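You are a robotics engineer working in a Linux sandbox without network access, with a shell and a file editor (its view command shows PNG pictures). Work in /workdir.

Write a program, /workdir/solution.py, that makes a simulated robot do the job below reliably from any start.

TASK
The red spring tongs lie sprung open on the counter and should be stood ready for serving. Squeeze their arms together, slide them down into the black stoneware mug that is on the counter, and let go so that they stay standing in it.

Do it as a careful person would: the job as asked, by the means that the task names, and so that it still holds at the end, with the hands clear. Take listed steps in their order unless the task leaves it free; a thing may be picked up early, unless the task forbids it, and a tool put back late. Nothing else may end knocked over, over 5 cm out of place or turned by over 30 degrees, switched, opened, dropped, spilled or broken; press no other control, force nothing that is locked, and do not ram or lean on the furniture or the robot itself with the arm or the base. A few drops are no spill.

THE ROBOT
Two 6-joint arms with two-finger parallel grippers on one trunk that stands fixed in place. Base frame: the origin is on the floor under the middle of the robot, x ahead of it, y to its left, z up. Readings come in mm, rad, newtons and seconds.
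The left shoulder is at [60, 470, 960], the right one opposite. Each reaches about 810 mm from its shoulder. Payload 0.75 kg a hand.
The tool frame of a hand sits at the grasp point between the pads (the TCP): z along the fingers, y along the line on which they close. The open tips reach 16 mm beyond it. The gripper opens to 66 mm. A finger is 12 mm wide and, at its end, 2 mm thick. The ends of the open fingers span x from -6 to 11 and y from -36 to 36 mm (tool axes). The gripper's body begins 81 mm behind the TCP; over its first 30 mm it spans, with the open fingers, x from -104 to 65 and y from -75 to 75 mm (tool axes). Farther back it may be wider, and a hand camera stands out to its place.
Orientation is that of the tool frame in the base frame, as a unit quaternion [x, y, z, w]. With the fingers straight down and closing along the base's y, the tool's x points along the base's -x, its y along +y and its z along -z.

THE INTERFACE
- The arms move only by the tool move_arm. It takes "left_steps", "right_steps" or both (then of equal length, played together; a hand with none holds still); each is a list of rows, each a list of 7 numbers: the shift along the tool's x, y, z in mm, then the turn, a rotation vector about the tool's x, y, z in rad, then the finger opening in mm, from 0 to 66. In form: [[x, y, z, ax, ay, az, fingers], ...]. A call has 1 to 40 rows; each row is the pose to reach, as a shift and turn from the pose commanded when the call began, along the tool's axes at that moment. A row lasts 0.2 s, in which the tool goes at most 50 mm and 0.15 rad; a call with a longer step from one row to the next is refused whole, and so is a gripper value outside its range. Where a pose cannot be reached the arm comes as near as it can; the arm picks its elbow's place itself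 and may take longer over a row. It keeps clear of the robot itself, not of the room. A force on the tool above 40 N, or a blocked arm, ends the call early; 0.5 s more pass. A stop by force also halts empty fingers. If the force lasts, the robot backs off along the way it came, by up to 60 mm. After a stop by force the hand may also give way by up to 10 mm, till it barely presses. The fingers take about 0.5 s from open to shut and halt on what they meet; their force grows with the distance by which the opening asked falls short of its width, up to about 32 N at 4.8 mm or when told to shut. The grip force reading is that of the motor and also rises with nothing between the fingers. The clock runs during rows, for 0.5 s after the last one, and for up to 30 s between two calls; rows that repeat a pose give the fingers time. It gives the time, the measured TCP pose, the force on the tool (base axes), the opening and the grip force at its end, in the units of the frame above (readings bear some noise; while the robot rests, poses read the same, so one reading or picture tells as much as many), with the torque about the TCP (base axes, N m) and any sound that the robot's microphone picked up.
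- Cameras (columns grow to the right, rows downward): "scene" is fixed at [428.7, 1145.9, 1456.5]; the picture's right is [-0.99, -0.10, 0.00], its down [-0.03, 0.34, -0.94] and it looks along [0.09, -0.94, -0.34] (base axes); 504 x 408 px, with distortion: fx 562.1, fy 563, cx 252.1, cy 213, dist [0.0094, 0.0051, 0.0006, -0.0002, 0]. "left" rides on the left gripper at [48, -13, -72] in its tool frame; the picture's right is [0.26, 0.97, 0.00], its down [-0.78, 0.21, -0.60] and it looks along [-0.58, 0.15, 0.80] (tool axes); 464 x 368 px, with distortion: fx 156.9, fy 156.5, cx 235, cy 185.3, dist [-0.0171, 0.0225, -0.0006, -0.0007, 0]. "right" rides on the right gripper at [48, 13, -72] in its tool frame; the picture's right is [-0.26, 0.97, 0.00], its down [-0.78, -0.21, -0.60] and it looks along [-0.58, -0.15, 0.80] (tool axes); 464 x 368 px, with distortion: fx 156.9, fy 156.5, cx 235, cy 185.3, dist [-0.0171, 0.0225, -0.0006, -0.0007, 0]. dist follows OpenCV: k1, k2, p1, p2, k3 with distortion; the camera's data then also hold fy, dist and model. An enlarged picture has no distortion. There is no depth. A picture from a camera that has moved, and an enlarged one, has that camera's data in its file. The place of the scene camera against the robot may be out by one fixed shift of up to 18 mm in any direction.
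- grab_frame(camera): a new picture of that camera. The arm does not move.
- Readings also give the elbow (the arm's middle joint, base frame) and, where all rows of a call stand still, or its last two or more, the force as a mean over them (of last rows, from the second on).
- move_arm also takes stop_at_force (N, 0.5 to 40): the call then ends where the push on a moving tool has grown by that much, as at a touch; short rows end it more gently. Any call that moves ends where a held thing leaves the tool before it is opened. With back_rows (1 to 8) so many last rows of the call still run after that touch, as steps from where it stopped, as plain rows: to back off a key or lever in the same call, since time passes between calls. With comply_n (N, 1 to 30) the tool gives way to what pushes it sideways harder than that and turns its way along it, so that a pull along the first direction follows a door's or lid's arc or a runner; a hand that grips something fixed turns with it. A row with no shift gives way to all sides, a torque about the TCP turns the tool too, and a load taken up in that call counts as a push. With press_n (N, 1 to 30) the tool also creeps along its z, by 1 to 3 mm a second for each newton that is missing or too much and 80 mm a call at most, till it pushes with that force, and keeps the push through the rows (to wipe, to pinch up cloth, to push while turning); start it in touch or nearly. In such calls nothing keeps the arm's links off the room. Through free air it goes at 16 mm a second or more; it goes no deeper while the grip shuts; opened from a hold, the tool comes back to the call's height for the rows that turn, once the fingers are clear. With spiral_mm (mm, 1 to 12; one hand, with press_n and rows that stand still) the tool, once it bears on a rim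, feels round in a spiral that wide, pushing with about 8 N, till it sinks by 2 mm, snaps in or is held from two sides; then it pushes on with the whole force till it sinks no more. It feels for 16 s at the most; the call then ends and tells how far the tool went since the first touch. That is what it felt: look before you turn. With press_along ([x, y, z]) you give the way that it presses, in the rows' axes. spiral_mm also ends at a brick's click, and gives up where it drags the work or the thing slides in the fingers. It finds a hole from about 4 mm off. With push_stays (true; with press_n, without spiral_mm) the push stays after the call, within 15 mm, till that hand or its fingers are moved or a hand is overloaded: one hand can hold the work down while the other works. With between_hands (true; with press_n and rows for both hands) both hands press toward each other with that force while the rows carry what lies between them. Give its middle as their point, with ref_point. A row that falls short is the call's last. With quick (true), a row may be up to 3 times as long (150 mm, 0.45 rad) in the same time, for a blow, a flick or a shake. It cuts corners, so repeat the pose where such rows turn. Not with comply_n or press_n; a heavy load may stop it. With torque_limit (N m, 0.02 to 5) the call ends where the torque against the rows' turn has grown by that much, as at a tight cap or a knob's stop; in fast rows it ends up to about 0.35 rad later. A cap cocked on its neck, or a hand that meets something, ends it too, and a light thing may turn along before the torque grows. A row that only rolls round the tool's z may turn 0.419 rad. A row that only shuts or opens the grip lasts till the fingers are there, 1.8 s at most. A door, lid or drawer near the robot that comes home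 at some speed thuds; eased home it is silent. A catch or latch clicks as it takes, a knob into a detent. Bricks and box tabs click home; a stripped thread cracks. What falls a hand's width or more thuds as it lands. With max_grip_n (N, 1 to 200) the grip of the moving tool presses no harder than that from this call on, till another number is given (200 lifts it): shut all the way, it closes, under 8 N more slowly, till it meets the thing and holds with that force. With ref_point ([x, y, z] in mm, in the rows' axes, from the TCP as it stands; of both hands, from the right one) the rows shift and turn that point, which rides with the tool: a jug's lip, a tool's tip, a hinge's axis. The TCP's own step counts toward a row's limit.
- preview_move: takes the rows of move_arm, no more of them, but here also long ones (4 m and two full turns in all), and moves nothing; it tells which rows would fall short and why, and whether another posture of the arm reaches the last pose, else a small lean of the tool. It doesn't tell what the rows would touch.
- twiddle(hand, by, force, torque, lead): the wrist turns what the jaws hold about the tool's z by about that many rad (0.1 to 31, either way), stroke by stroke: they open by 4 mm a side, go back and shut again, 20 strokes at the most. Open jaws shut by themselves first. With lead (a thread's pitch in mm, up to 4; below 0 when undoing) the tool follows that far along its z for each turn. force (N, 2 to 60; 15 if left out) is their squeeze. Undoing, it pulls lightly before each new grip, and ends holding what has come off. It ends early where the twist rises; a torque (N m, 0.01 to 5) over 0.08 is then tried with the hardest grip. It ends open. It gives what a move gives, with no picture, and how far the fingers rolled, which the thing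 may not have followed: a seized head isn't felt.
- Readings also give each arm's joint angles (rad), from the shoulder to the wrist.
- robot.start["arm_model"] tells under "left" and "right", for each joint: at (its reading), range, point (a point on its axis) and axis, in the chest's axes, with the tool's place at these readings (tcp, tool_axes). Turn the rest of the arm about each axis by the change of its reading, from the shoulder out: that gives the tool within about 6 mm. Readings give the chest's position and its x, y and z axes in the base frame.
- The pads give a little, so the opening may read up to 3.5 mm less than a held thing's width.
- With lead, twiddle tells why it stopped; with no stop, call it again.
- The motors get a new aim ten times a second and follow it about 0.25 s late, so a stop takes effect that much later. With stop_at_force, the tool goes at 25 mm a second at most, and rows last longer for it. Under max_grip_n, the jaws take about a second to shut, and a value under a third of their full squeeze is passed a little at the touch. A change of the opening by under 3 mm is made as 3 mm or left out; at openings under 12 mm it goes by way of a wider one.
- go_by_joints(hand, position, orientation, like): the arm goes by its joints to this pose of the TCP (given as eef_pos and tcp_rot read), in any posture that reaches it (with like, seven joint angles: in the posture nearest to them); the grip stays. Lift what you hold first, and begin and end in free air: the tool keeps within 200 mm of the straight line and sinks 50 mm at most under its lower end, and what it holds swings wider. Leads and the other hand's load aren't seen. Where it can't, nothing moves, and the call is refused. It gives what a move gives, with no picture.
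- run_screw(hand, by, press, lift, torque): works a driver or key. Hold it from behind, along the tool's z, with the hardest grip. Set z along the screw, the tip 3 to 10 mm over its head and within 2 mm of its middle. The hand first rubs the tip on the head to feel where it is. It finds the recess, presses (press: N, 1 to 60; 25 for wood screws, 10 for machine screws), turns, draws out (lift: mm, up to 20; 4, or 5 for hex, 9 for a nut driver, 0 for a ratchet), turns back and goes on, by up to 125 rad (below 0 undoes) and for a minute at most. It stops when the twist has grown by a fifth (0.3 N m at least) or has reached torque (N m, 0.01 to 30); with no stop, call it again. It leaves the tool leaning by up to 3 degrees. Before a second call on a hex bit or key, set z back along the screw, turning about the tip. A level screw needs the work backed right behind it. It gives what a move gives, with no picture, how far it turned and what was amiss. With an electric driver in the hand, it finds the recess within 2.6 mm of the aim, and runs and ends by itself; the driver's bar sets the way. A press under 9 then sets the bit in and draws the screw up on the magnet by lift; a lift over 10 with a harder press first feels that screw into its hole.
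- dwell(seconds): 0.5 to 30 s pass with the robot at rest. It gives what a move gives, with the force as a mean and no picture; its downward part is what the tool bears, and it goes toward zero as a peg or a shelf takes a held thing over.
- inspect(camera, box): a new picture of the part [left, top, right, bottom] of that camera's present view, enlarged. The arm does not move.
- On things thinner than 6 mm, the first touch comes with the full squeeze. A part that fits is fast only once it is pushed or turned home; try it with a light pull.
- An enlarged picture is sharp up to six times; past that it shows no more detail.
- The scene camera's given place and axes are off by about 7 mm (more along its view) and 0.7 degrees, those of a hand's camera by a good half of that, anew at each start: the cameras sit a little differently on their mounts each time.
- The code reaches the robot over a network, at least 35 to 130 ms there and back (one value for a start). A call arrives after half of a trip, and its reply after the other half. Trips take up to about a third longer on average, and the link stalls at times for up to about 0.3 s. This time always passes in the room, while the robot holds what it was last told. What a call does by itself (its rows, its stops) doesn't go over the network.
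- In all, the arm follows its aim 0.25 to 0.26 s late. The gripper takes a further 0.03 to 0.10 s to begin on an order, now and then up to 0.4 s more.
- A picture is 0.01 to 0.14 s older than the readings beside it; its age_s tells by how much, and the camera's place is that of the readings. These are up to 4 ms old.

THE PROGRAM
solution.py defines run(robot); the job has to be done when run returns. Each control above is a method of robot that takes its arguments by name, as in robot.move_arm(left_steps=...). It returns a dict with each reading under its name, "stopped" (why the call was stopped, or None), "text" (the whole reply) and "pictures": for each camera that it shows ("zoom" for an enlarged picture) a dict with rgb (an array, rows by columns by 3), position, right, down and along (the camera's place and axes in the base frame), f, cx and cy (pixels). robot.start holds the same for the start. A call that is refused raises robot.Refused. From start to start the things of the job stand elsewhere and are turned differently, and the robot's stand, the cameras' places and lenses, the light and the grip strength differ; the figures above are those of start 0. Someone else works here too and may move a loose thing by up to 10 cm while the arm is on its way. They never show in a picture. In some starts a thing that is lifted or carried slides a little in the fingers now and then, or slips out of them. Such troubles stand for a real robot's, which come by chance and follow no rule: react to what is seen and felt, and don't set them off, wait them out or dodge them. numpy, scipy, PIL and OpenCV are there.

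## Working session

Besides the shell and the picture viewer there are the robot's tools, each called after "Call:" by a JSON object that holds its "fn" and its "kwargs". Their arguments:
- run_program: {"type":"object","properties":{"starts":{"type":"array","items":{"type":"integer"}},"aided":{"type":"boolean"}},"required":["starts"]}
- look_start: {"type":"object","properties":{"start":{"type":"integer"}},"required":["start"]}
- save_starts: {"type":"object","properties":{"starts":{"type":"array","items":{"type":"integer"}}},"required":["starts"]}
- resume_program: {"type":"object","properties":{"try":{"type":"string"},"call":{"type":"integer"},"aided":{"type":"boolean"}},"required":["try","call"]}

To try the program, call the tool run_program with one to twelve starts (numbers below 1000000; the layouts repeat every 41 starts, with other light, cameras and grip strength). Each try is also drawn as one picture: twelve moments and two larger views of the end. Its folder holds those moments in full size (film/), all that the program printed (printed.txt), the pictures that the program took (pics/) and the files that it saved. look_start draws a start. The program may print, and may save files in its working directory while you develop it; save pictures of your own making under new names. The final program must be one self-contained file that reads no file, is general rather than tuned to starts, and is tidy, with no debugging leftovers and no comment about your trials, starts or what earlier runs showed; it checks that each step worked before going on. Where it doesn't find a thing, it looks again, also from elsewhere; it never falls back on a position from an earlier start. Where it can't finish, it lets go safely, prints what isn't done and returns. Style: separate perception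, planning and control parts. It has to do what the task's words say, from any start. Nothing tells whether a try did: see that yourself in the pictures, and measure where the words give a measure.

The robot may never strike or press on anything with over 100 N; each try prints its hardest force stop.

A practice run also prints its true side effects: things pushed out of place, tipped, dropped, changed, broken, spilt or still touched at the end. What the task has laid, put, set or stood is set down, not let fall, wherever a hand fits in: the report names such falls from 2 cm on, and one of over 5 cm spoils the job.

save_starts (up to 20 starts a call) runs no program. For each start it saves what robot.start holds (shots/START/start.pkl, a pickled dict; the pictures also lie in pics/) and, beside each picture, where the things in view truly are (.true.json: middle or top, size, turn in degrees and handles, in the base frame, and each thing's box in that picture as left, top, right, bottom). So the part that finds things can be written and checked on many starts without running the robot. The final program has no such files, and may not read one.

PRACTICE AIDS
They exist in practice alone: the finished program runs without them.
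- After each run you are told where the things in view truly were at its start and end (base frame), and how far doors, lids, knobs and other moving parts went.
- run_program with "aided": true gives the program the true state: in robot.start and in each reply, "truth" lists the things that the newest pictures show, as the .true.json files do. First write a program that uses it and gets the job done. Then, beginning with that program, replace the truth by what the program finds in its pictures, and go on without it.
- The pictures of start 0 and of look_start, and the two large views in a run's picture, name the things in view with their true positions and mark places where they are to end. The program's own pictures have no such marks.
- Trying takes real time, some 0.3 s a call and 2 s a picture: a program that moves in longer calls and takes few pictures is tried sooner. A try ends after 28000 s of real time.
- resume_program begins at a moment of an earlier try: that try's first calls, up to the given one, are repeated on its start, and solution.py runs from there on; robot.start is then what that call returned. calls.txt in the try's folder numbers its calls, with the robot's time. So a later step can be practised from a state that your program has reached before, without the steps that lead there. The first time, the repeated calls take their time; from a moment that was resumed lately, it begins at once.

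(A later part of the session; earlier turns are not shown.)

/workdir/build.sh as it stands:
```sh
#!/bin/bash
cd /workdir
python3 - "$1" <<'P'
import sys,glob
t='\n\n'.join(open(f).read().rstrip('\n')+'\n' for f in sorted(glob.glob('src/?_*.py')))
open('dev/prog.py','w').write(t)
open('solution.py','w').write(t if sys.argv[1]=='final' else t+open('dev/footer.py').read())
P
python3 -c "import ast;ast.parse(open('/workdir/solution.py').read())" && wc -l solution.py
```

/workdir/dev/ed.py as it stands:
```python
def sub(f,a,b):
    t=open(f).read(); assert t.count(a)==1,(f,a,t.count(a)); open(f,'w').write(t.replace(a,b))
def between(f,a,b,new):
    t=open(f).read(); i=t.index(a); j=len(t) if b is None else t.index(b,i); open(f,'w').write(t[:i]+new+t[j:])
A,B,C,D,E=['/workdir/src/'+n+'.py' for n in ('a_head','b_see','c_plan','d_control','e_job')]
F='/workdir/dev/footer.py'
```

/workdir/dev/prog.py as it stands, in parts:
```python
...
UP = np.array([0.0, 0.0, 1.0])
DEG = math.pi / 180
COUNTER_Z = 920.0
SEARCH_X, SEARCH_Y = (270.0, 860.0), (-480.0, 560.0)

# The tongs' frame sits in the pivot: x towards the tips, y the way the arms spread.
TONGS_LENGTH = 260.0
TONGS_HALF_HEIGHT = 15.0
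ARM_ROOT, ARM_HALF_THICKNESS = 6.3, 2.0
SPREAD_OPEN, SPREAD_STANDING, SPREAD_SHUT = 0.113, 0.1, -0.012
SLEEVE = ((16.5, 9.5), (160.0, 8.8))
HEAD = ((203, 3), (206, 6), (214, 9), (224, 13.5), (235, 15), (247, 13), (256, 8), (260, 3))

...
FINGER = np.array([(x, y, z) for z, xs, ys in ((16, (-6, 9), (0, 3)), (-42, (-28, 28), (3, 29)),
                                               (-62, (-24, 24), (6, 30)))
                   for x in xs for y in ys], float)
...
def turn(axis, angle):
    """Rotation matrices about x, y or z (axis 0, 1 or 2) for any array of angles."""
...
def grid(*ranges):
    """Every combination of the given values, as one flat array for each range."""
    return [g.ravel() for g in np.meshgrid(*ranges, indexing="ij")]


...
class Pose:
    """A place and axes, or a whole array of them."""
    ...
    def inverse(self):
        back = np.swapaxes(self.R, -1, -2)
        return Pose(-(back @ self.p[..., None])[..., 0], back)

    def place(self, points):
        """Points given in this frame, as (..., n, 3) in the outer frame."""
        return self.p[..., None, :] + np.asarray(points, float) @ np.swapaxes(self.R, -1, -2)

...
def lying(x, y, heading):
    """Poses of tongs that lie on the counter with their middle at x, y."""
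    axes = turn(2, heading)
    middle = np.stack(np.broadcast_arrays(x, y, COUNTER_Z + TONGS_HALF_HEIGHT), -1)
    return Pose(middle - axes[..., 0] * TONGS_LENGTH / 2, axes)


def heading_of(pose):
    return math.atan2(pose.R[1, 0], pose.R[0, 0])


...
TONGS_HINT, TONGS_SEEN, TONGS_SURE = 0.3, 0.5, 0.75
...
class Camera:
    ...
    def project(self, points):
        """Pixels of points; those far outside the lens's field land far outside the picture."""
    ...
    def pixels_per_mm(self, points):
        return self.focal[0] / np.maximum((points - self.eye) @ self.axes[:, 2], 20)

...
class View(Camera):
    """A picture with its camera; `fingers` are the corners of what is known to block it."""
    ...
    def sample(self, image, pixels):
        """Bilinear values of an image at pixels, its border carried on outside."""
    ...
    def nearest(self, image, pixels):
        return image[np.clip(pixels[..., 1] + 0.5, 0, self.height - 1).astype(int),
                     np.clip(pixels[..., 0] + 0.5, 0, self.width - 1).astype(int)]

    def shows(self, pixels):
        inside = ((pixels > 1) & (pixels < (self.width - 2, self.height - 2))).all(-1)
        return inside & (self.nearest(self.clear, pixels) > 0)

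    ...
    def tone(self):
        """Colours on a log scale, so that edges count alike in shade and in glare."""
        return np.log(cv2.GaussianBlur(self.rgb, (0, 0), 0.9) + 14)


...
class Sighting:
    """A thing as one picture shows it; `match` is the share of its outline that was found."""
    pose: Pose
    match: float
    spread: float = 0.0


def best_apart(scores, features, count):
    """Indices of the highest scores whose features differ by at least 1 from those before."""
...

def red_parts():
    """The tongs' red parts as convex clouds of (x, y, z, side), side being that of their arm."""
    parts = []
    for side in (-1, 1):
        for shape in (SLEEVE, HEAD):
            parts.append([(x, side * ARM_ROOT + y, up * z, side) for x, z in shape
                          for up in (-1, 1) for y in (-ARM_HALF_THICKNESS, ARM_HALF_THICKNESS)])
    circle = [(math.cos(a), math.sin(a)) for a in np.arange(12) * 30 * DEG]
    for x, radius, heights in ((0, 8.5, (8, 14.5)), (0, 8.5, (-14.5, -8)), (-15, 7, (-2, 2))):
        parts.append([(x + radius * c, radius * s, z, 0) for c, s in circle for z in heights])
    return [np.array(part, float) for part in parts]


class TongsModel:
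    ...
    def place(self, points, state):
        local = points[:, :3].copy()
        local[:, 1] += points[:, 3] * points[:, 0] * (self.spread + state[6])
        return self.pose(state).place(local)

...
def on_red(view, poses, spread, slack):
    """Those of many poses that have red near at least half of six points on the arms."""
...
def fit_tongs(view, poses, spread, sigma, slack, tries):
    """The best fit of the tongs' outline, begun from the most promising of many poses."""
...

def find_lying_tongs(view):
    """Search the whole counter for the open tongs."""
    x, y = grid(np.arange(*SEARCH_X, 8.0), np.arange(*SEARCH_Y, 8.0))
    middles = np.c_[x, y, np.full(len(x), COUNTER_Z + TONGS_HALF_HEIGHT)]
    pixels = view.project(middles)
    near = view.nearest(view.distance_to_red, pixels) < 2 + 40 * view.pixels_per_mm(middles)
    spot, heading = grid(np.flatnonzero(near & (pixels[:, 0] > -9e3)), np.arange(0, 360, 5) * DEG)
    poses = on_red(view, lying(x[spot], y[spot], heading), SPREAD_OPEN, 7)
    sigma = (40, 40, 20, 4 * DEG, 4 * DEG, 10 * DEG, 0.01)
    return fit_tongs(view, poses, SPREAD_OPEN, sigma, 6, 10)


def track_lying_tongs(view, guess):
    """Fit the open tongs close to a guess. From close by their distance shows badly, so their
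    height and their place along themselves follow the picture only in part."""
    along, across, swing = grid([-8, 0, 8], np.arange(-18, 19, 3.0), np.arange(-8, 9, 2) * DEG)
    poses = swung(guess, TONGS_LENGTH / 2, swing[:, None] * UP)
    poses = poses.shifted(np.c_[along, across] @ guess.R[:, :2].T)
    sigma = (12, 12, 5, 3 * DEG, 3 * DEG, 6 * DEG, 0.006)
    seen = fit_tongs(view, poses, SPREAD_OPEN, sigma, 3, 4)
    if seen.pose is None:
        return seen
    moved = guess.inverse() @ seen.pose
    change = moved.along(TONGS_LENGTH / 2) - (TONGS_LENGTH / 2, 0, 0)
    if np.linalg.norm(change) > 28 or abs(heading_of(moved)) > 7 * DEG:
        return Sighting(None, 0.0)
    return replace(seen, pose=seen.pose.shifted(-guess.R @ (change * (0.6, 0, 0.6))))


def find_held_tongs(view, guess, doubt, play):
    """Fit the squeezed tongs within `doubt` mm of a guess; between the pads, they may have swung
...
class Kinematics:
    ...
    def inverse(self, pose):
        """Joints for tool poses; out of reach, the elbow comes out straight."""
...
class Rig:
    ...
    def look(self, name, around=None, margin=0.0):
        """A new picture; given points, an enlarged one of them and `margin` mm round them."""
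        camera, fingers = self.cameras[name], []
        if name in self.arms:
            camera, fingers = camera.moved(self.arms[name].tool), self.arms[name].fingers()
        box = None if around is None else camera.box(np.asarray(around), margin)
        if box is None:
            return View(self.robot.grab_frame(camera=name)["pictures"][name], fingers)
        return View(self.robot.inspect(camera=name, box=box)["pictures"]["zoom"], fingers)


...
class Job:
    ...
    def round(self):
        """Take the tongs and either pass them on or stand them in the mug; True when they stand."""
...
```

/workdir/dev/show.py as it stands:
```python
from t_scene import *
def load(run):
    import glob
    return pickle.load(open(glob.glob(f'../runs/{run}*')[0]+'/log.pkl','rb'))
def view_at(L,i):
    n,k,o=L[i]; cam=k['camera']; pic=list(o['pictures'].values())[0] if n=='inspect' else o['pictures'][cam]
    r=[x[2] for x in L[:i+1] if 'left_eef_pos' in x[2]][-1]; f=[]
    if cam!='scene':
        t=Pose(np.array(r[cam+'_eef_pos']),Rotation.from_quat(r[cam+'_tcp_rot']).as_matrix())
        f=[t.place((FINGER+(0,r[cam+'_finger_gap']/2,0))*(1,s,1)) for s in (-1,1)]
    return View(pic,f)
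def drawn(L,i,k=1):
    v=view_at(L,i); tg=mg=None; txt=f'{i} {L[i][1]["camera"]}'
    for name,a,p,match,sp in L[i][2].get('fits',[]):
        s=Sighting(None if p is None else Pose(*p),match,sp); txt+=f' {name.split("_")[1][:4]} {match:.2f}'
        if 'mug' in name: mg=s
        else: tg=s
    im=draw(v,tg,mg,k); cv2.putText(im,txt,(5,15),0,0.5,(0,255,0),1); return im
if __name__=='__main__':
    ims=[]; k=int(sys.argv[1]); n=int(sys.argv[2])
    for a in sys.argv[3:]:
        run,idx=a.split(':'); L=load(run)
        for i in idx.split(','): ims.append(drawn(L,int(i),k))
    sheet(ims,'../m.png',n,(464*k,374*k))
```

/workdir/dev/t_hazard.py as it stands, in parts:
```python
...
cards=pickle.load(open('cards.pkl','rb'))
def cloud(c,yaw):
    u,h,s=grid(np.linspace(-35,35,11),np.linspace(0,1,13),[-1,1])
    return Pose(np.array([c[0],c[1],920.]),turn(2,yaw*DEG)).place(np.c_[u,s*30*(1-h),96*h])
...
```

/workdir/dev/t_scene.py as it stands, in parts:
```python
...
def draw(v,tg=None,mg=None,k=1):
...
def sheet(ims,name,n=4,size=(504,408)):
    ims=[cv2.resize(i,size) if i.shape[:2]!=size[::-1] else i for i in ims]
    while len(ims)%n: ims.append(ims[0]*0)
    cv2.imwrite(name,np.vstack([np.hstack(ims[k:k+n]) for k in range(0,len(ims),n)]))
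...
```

View /workdir/m.png

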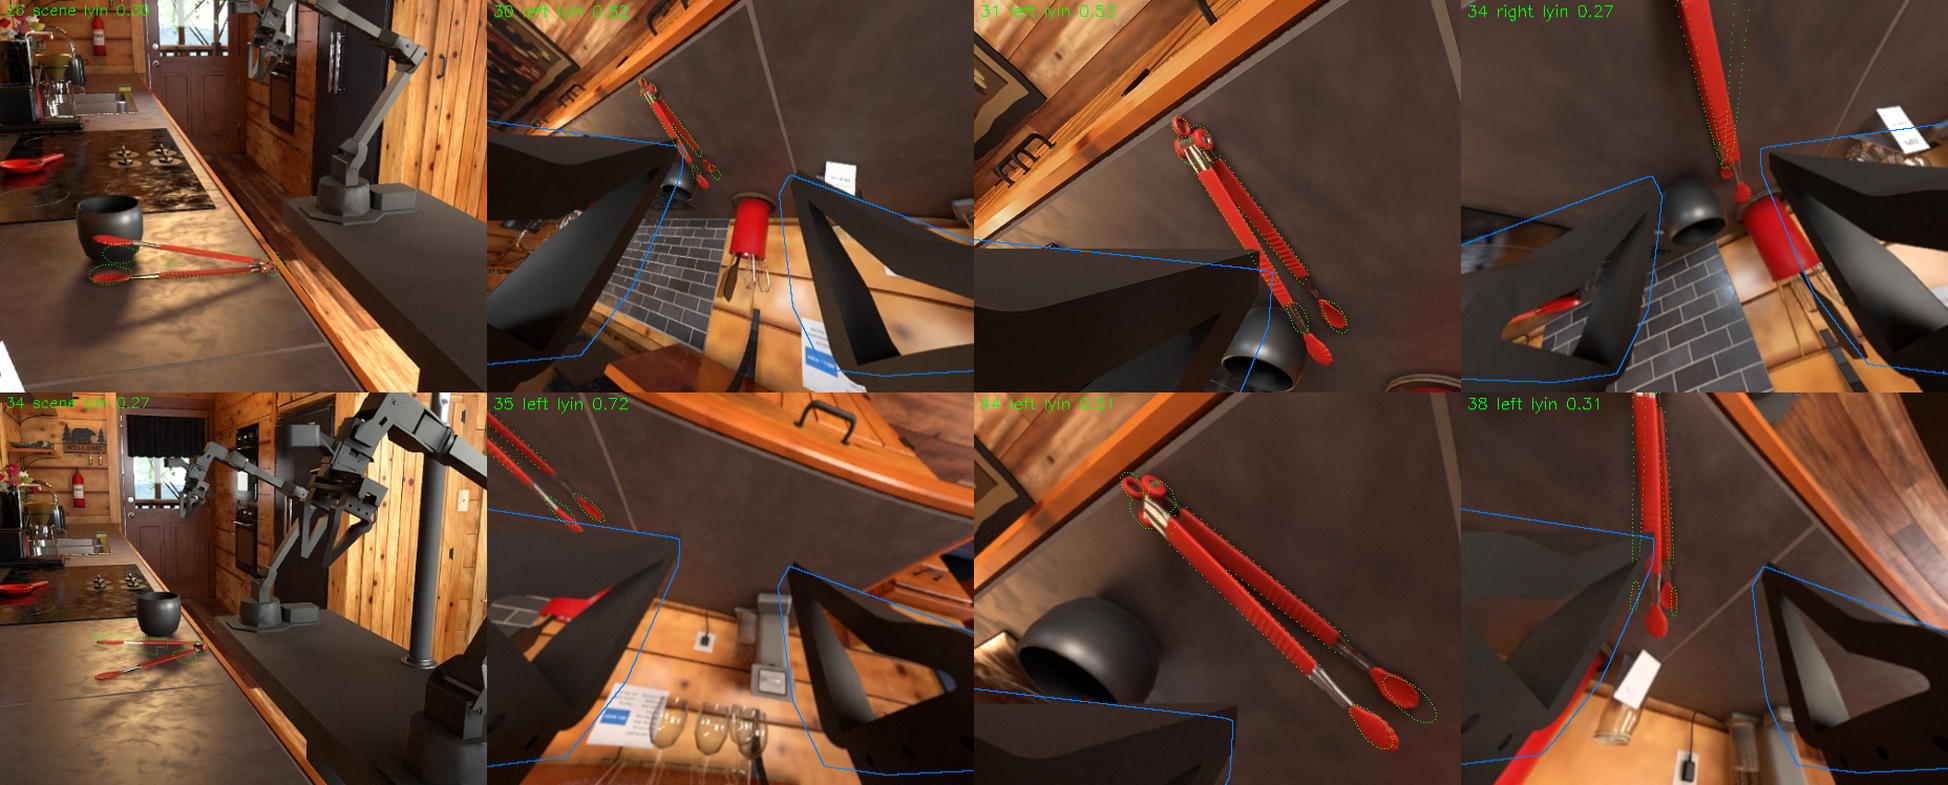

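```bash
cd /workdir; python3 - <<'P'
import sys; sys.path.insert(0,'/workdir/dev')
from ed import *
sub(A,'''def heading_of(pose):''','''# Tongs that have come to rest on the flat of one arm, in the frame of tongs that lie on both.
ON_SIDE = Pose(UP * (ARM_ROOT + ARM_HALF_THICKNESS - TONGS_HALF_HEIGHT),
               turn(1, -SPREAD_OPEN) @ turn(0, math.pi / 2))


def heading_of(pose):''')
sub(B,'''    spread: float = 0.0

''','''    spread: float = 0.0
    on_side: bool = False

''')
between(B,'def find_lying_tongs(view):','def track_lying_tongs','''def find_lying_tongs(view):
    """Search the whole counter for the open tongs. For tongs on their side, the pose given is that
    of tongs which lie flat in the same place."""
    x, y = grid(np.arange(*SEARCH_X, 8.0), np.arange(*SEARCH_Y, 8.0))
    middles = np.c_[x, y, np.full(len(x), COUNTER_Z + TONGS_HALF_HEIGHT)]
    pixels = view.project(middles)
    near = view.nearest(view.distance_to_red, pixels) < 2 + 40 * view.pixels_per_mm(middles)
    spot, heading = grid(np.flatnonzero(near & (pixels[:, 0] > -9e3)), np.arange(0, 360, 5) * DEG)
    poses = lying(x[spot], y[spot], heading)
    sigma = (40, 40, 20, 4 * DEG, 4 * DEG, 10 * DEG, 0.01)
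    flat = fit_tongs(view, on_red(view, poses, SPREAD_OPEN, 7), SPREAD_OPEN, sigma, 6, 10)
    if flat.match > TONGS_SURE:
        return flat
    sigma = (40, 40, 20, 4 * DEG, 10 * DEG, 4 * DEG, 0.01)
    side = fit_tongs(view, on_red(view, poses @ ON_SIDE, SPREAD_OPEN, 7), SPREAD_OPEN, sigma, 6, 10)
    if side.match <= flat.match:
        return flat
    return replace(side, pose=side.pose @ ON_SIDE.inverse(), on_side=True)


def find_pale_things(view, tongs):
    """Points of the counter round the lying tongs that something pale stands on or hides."""
    around = grid(np.arange(-80, TONGS_LENGTH + 81, 6), np.arange(-108, 109, 6), [-TONGS_HALF_HEIGHT])
    points = tongs.place(np.c_[tuple(around)])
    points = points[view.shows(view.project(points)) & (points[:, 0] > COUNTER_FRONT)]
    light = view.nearest(cv2.erode(view.tone.min(-1), np.ones((7, 7))), view.project(points))
    return points[light > np.median(light) + 0.8] if len(points) else points


''')
sub(A,'COUNTER_Z = 920.0\n','COUNTER_Z, COUNTER_FRONT = 920.0, 330.0\n')
P
./build.sh dev; cat > dev/t_pale.py <<'P'
from show import *
import glob,os
from t_hazard import cloud,cards
ims=[]
for d in sorted(glob.glob('../runs/01[1-5]_*')):
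    run=os.path.basename(d); L=pickle.load(open(d+'/log.pkl','rb')); out=''; c=cloud(*cards[int(run.split('start')[1])%41])
    for i,(nm,k,o) in enumerate(L):
        f=[x for x in o.get('fits',[]) if x[0]=='find_lying_tongs']
        if not f or f[0][2] is None or f[0][3]<.5 or nm!='grab_frame' or k['camera']=='scene': continue
        v=view_at(L,i); tg=Pose(*f[0][2])
        if v.eye[2]>1200: continue
        p=find_pale_things(v,tg); arms=tg.place([(x,sd*(6.3+x*.113),0) for x in range(-20,261,10) for sd in(-1,1)])
        g=lambda p:np.linalg.norm((p[:,None]-arms)[...,:2],axis=-1).min() if len(p) else 999
        if g(p)<90 or g(c)<70:
            out+=f' {i}: n{len(p)} seen {g(p):.0f} true {g(c):.0f};'
            im=np.ascontiguousarray(draw(v,None,None))
            for q in v.project(p).astype(int): cv2.circle(im,tuple(q.tolist()),1,(0,0,255),-1)
            cv2.putText(im,f'{run} {i} {g(p):.0f}/{g(c):.0f}',(5,15),0,0.5,(0,255,0),1); ims.append((g(p),im))
    if out: print(run,out)
sheet([x[1] for x in sorted(ims,key=lambda x:x[0])[:12]],'../m.png',4,(464,374))
P
cd dev; python3 t_pale.py
```

```text
1674 solution.py
011_start0  29: n2 seen 31 true 543; 31: n1 seen 31 true 543;
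011_start10  39: n5 seen 88 true 351; 41: n15 seen 63 true 343;
011_start11  8: n0 seen 999 true 30; 31: n2 seen 89 true 343;
011_start5  7: n1 seen 86 true 77; 29: n100 seen 8 true 426; 31: n87 seen 7 true 428;
011_start9  7: n36 seen 62 true 258; 17: n125 seen 21 true 207; 34: n91 seen 16 true 171;
012_start12  29: n79 seen 7 true 566;
012_start2  17: n1 seen 79 true 61;
012_start9  8: n43 seen 57 true 258; 17: n13 seen 71 true 252;
013_start14  9: n3 seen 75 true 48;
013_start18  39: n20 seen 32 true 173;
013_start2  17: n0 seen 999 true 61;
014_start22  7: n6 seen 74 true 58; 15: n73 seen 34 true 18;
014_start24  29: n11 seen 57 true 228;
014_start25  30: n12 seen 31 true 346;
014_start30  36: n2 seen 55 true 376;
014_start41  40: n35 seen 9 true 544;
014_start42  17: n12 seen 87 true 82;
015_start43  7: n10 seen 77 true 62; 34: n12 seen 35 true 194;
015_start54  10: n3 seen 32 true 148; 12: n19 seen 46 true 148;
015_start55  7: n1 seen 80 true 46;
```

View /workdir/m.png

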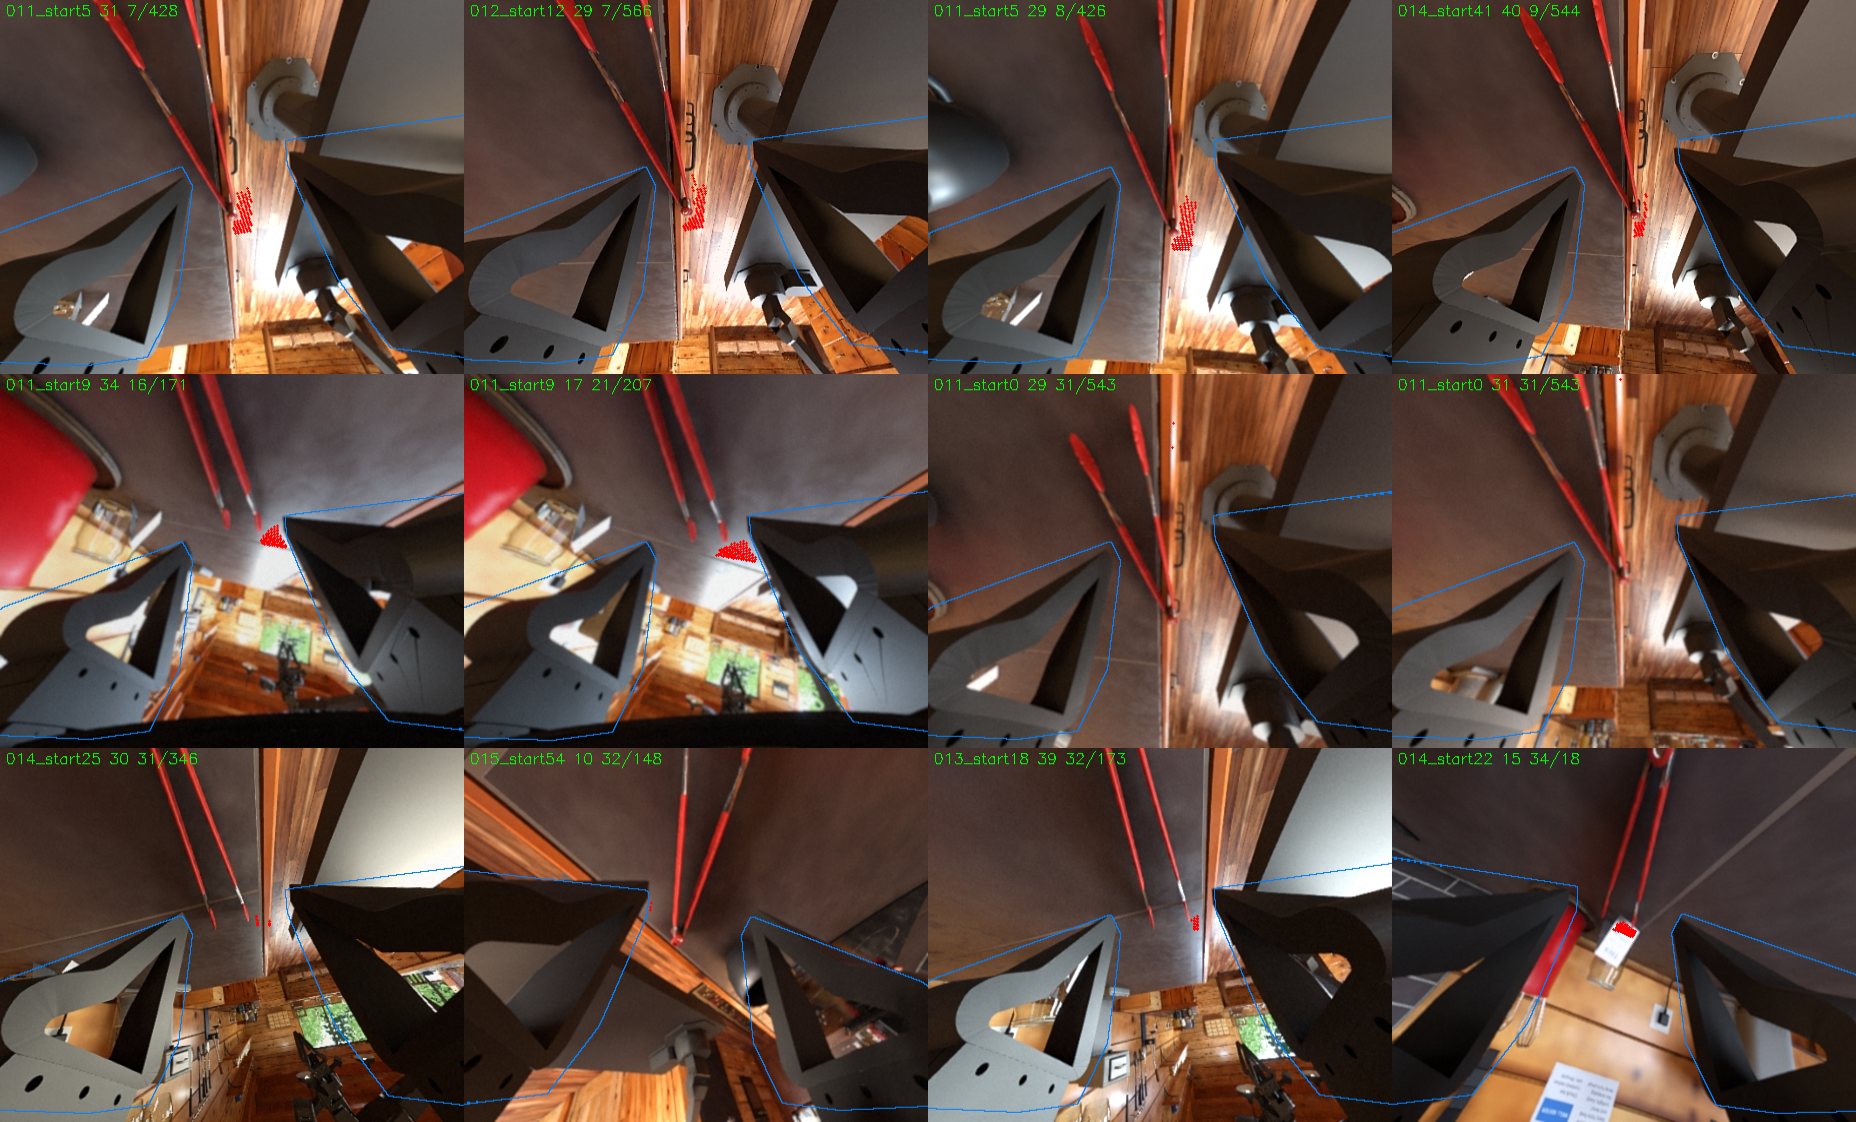

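```bash
cd /workdir/dev; cat > t_edge.py <<'P'
import pickle,glob,json,numpy as np
S={}
def take(n,ts):
    for t in ts:
        if t['name'] in('left front burner knob','top cutlery drawer','coffee drawer','utensil crock'): S.setdefault(n%41,{}).setdefault(t['name'][:7],t['centre'][:2])
for f in glob.glob('../shots/*/pics/*.true.json'): take(int(f.split('/')[2]),json.load(open(f))['things'])
for d in sorted(glob.glob('../runs/01*')):
    L=pickle.load(open(d+'/log.pkl','rb'))
    for nm,k,o in L: take(int(d.split('start')[1]),o.get('truth',[]) or [])
for n in sorted(S): print(n,{k:v for k,v in sorted(S[n].items())})
P
python3 t_edge.py
```

```text
0 {'coffee ': [586.0, 603.0], 'left fr': [480.0, -725.0], 'top cut': [586.0, 10.0], 'utensil': [905.0, 30.0]}
1 {'coffee ': [536.0, 603.0], 'left fr': [430.0, -725.0], 'top cut': [536.0, 10.0], 'utensil': [855.0, 30.0]}
2 {'coffee ': [586.0, 652.0], 'left fr': [480.0, -675.0], 'top cut': [586.0, 60.0], 'utensil': [905.0, 80.0]}
3 {'coffee ': [536.0, 553.0], 'left fr': [430.0, -775.0], 'top cut': [536.0, -40.0], 'utensil': [855.0, -20.0]}
4 {'coffee ': [536.0, 652.0], 'left fr': [430.0, -675.0], 'top cut': [536.0, 60.0], 'utensil': [855.0, 80.0]}
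5 {'left fr': [480.0, -725.0], 'top cut': [586.0, 10.0], 'utensil': [905.0, 30.0]}
6 {'coffee ': [536.0, 602.0], 'left fr': [430.0, -725.0], 'top cut': [536.0, 10.0], 'utensil': [855.0, 30.0]}
7 {'left fr': [430.0, -725.0], 'top cut': [536.0, 10.0], 'utensil': [855.0, 30.0]}
8 {'coffee ': [536.0, 403.0], 'top cut': [536.0, -190.0], 'utensil': [855.0, -170.0]}
9 {'coffee ': [536.0, 553.0], 'left fr': [430.0, -775.0], 'top cut': [536.0, -40.0], 'utensil': [855.0, -20.0]}
10 {'coffee ': [536.0, 552.0], 'left fr': [430.0, -775.0], 'top cut': [536.0, -40.0], 'utensil': [855.0, -20.0]}
11 {'coffee ': [536.0, 602.0], 'left fr': [430.0, -725.0], 'top cut': [536.0, 10.0], 'utensil': [855.0, 30.0]}
12 {'left fr': [480.0, -725.0], 'top cut': [586.0, 10.0], 'utensil': [905.0, 30.0]}
13 {'coffee ': [536.0, 602.0], 'left fr': [430.0, -725.0], 'top cut': [536.0, 10.0], 'utensil': [855.0, 30.0]}
14 {'coffee ': [586.0, 652.0], 'left fr': [480.0, -675.0], 'top cut': [586.0, 60.0], 'utensil': [905.0, 80.0]}
15 {'coffee ': [536.0, 503.0], 'top cut': [536.0, -90.0], 'utensil': [855.0, -70.0]}
16 {'coffee ': [536.0, 602.0], 'left fr': [430.0, -725.0], 'top cut': [536.0, 10.0], 'utensil': [855.0, 30.0]}
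17 {'coffee ': [536.0, 602.0], 'left fr': [430.0, -725.0], 'top cut': [536.0, 10.0], 'utensil': [855.0, 30.0]}
18 {'top cut': [536.0, -90.0], 'utensil': [855.0, -70.0]}
19 {'coffee ': [536.0, 603.0], 'left fr': [430.0, -725.0], 'top cut': [536.0, 10.0], 'utensil': [855.0, 30.0]}
20 {'top cut': [586.0, 10.0], 'utensil': [905.0, 30.0]}
21 {'coffee ': [536.0, 552.0], 'left fr': [430.0, -775.0], 'top cut': [536.0, -40.0], 'utensil': [855.0, -20.0]}
22 {'left fr': [480.0, -725.0], 'top cut': [586.0, 10.0], 'utensil': [905.0, 30.0]}
23 {'coffee ': [536.0, 602.0], 'left fr': [430.0, -725.0], 'top cut': [536.0, 10.0], 'utensil': [855.0, 30.0]}
24 {'coffee ': [536.0, 602.0], 'left fr': [430.0, -725.0], 'top cut': [536.0, 10.0], 'utensil': [855.0, 30.0]}
25 {'left fr': [430.0, -825.0], 'top cut': [536.0, -90.0], 'utensil': [855.0, -70.0]}
26 {'coffee ': [536.0, 702.0], 'left fr': [430.0, -625.0], 'top cut': [536.0, 110.0], 'utensil': [855.0, 130.0]}
27 {'coffee ': [536.0, 553.0], 'left fr': [430.0, -775.0], 'top cut': [536.0, -40.0], 'utensil': [855.0, -20.0]}
28 {'coffee ': [536.0, 602.0], 'left fr': [430.0, -725.0], 'top cut': [536.0, 10.0], 'utensil': [855.0, 30.0]}
29 {'coffee ': [536.0, 602.0], 'top cut': [536.0, 10.0], 'utensil': [855.0, 30.0]}
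30 {'left fr': [430.0, -675.0], 'top cut': [536.0, 60.0], 'utensil': [855.0, 80.0]}
```

```bash
cd /workdir/dev; cat > t_front.py <<'P'
from t_scene import *
back={0,2,5,12,14,20,22}
def front(view):
    xs=np.arange(220,480,2.0); x,y=np.meshgrid(xs,np.arange(-500,800,10.0),indexing='ij')
    px=view.project(np.stack([x,y,0*x+COUNTER_Z],-1)); sh=view.shows(px)
    t=view.sample(view.tone,px); wood=np.clip(t[...,0]-t[...,2],0.45,0.9)
    both=sh[:-6]&sh[6:]
    step=((wood[:-6]-wood[6:])*both).sum(1)/np.maximum(both.sum(1),30)/0.45
    i=step.argmax(); return xs[i+3],step[i]
for i in range(31):
    s=pickle.load(open(f'../shots/{i}/start.pkl','rb')); out=f'{i} {"B" if i in back else " "} cam {np.round(s["pictures"]["scene"]["position"])}'
    for c in ('scene','left','right'):
        f=[]
        if c!='scene':
            t=Pose(np.array(s[c+'_eef_pos']),Rotation.from_quat(s[c+'_tcp_rot']).as_matrix()); f=[t.place((FINGER+(0,33,0))*(1,sd,1)) for sd in (-1,1)]
        x,q=front(View(s['pictures'][c],f)); out+=f' | {x-50*(i in back):.0f} q{q:.2f}'
    print(out)
P
python3 t_front.py
```

```text
0 B cam [ 429. 1146. 1456.] | 322 q0.38 | 334 q0.71 | 322 q0.61
1   cam [ 769. -853. 1348.] | 316 q0.09 | 330 q0.40 | 346 q0.99
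2 B cam [-350. 1238. 1302.] | 356 q0.58 | 184 q0.46 | 304 q0.66
3   cam [-261. -332. 1273.] | 338 q1.00 | 342 q1.00 | 332 q1.00
4   cam [ -16.  699. 1247.] | 330 q0.86 | 346 q0.42 | 326 q0.49
5 B cam [ 509.  768. 1242.] | 256 q0.60 | 328 q0.35 | 332 q0.63
6   cam [ 798. -496. 1246.] | 234 q0.04 | 332 q0.35 | 328 q0.43
7   cam [ 198.  663. 1331.] | 330 q0.94 | 336 q0.50 | 340 q0.72
8   cam [ 766. -585. 1391.] | 314 q0.29 | 352 q0.63 | 320 q0.88
9   cam [-271. -435. 1208.] | 358 q0.81 | 342 q0.74 | 340 q1.00
10   cam [ 533. -680. 1220.] | 296 q0.32 | 318 q0.25 | 318 q0.42
11   cam [ 716. 1127. 1269.] | 306 q0.95 | 330 q1.00 | 306 q0.49
12 B cam [ 892. -583. 1241.] | 294 q0.30 | 302 q0.50 | 330 q0.62
13   cam [ 254. -678. 1280.] | 326 q0.77 | 356 q0.48 | 342 q0.63
14 B cam [ 530.  870. 1267.] | 320 q0.55 | 330 q0.95 | 336 q0.43
15   cam [-500. -552. 1444.] | 338 q0.97 | 316 q1.00 | 324 q0.47
16   cam [ 330. -598. 1417.] | 340 q0.65 | 332 q1.00 | 346 q0.72
17   cam [ 728. -537. 1198.] | 234 q0.09 | 328 q1.00 | 322 q1.00
18   cam [ 825. -533. 1305.] | 340 q0.07 | 330 q0.88 | 336 q0.59
19   cam [-403.  432. 1272.] | 366 q0.78 | 472 q0.19 | 356 q0.53
20 B cam [ 729. -554. 1243.] | 294 q0.16 | 312 q0.56 | 338 q0.55
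21   cam [-329.  769. 1394.] | 356 q0.90 | 340 q0.43 | 326 q0.37
22 B cam [ 632. 1208. 1259.] | 310 q0.88 | 336 q0.40 | 318 q0.63
23   cam [ 269. -595. 1312.] | 328 q0.40 | 336 q1.00 | 326 q0.43
24   cam [ 314. -652. 1348.] | 338 q0.46 | 230 q0.25 | 338 q1.00
25   cam [ 167. -718. 1232.] | 324 q0.99 | 330 q0.98 | 330 q0.53
26   cam [ 866. -814. 1378.] | 312 q0.06 | 322 q1.00 | 328 q0.60
27   cam [  46. -855. 1237.] | 320 q0.77 | 332 q1.00 | 328 q1.00
28   cam [ 385. -566. 1227.] | 228 q0.35 | 334 q0.22 | 328 q0.96
29   cam [ 694. -476. 1298.] | 336 q0.33 | 330 q1.00 | 330 q0.53
30   cam [ 440.  784. 1256.] | 314 q0.72 | 356 q0.81 | 350 q0.34
```

```bash
cd /workdir; python3 - <<'P'
import sys; sys.path.insert(0,'/workdir/dev')
from ed import *
sub(A,'COUNTER_Z, COUNTER_FRONT = 920.0, 330.0\n','COUNTER_Z = 920.0\n')
sub(A,'SEARCH_X, SEARCH_Y = (270.0, 860.0), (-480.0, 560.0)\n','SEARCH_X, SEARCH_Y = (270.0, 860.0), (-480.0, 560.0)\nEDGE_X = np.arange(240, 500, 2.0)\n')
sub(A,'''HEAD = ((203''','''FOOTPRINT = np.array([(x, side * (ARM_ROOT + x * SPREAD_OPEN), 0)
                      for x in np.linspace(-20, TONGS_LENGTH, 15) for side in (-1, 0, 1)])
HEAD = ((203''')
t=open(A).read(); i=t.index('FOOTPRINT ='); j=t.index('HEAD = (('); k=t.index('\n',j)+1
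open(A,'w').write(t[:i]+t[j:k]+t[i:j]+t[k:])
between(B,'def find_pale_things(','def track_lying_tongs','''def find_neighbours(view, tongs, edge):
    """Points of the counter round the lying tongs that show the outline of a pale thing."""
    around = grid(np.arange(-80, TONGS_LENGTH + 81, 4), np.arange(-108, 109, 4), [-TONGS_HALF_HEIGHT])
    points = tongs.place(np.c_[tuple(around)])
    points = points[view.shows(view.project(points)) & (points[:, 0] > edge + 60)]
    patch = np.ones((7, 7), np.uint8)
    light = cv2.morphologyEx(view.tone.min(-1), cv2.MORPH_OPEN, patch)
    dark = cv2.erode(np.where(view.clear > 0, view.tone.max(-1), np.inf).astype(np.float32), patch)
    return points[view.nearest(light - dark, view.project(points)) > 0.5]


''')
sub(B,'''def red_parts():''','''def edge_votes(view):
    """For each of EDGE_X, how clearly the counter's wooden front gives way to its top there."""
    x, y = np.meshgrid(EDGE_X, np.arange(-500, 800, 10.0), indexing="ij")
    near, far = (view.project(np.stack([x + step, y, 0 * x + COUNTER_Z], -1)) for step in (-6, 6))
    wood = np.clip((view.tone[..., 0] - view.tone[..., 2] - 0.45) / 0.45, 0, 1)
    shown = view.shows(near) & view.shows(far)
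    steps = ((view.sample(wood, near) - view.sample(wood, far)) * shown).sum(1)
    steps = np.maximum(steps, 0) / np.maximum(shown.sum(1), 30)
    return (steps * np.exp(-0.5 * ((EDGE_X[:, None] - EDGE_X) / 16) ** 2)).max(1)


def red_parts():''')
P
./build.sh dev; cd dev; sed -i 's/p=find_pale_things(v,tg)/p=find_neighbours(v,tg,330+50*(int(run.split("start")[1])%41 in (0,2,5,12,14,20,22)))/' t_pale.py; python3 t_pale.py; cat > t_front.py <<'P'
from show import *
import glob
back={0,2,5,12,14,20,22}; out=''
def go(i,s):
    v=0; n=0
    for c in ('left','right','scene'):
        f=[]
        if c!='scene':
            t=Pose(np.array(s[c+'_eef_pos']),Rotation.from_quat(s[c+'_tcp_rot']).as_matrix()); f=[t.place((FINGER+(0,33,0))*(1,sd,1)) for sd in (-1,1)]
        v=v+edge_votes(View(s['pictures'][c],f))
    return f'{i}:{EDGE_X[v.argmax()]-50*(i%41 in back):.0f}/{v.max():.1f} '
for d in glob.glob('../shots/*/start.pkl'): out+=go(int(d.split('/')[2]),pickle.load(open(d,'rb')))
for d in glob.glob('../runs/01[45]_start[45]?/log.pkl'): out+=go(int(d.split('start')[1][:2]),pickle.load(open(d,'rb'))[0][2])
print(out)
P
python3 t_front.py
```

```text
1690 solution.py
011_start11  8: n0 seen 999 true 30;
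011_start5  7: n52 seen 63 true 77;
011_start9  17: n17 seen 31 true 207; 34: n29 seen 31 true 171;
012_start2  17: n18 seen 67 true 61;
013_start14  9: n32 seen 61 true 48;
013_start16  7: n33 seen 87 true 83; 9: n21 seen 86 true 82;
013_start2  17: n18 seen 67 true 61; 31: n12 seen 54 true 154;
014_start22  7: n64 seen 52 true 58; 15: n112 seen 17 true 18;
014_start24  7: n4 seen 84 true 76;
014_start42  17: n16 seen 81 true 82;
015_start43  7: n31 seen 64 true 62;
015_start49  30: n1 seen 5 true 101;
015_start55  7: n22 seen 65 true 46;
3:338/2.9 23:332/1.8 8:322/1.3 5:334/1.5 17:326/2.0 26:324/1.6 27:326/2.7 21:350/1.4 9:344/2.3 2:324/0.9 11:316/1.9 25:328/2.5 13:346/1.8 6:328/0.8 14:328/1.8 19:362/1.3 29:332/1.8 30:352/1.2 24:340/1.6 7:338/2.1 0:328/1.6 22:318/1.7 20:334/0.9 10:312/0.8 18:332/1.5 15:326/2.1 12:320/1.0 16:340/2.3 4:330/1.7 1:340/1.3 28:328/1.3 55:336/1.1 46:336/1.2 47:332/0.8 45:340/1.3 41:328/2.0 48:336/1.8 44:334/2.5 49:324/1.2 42:330/1.3 54:326/2.2 43:320/1.3 
```

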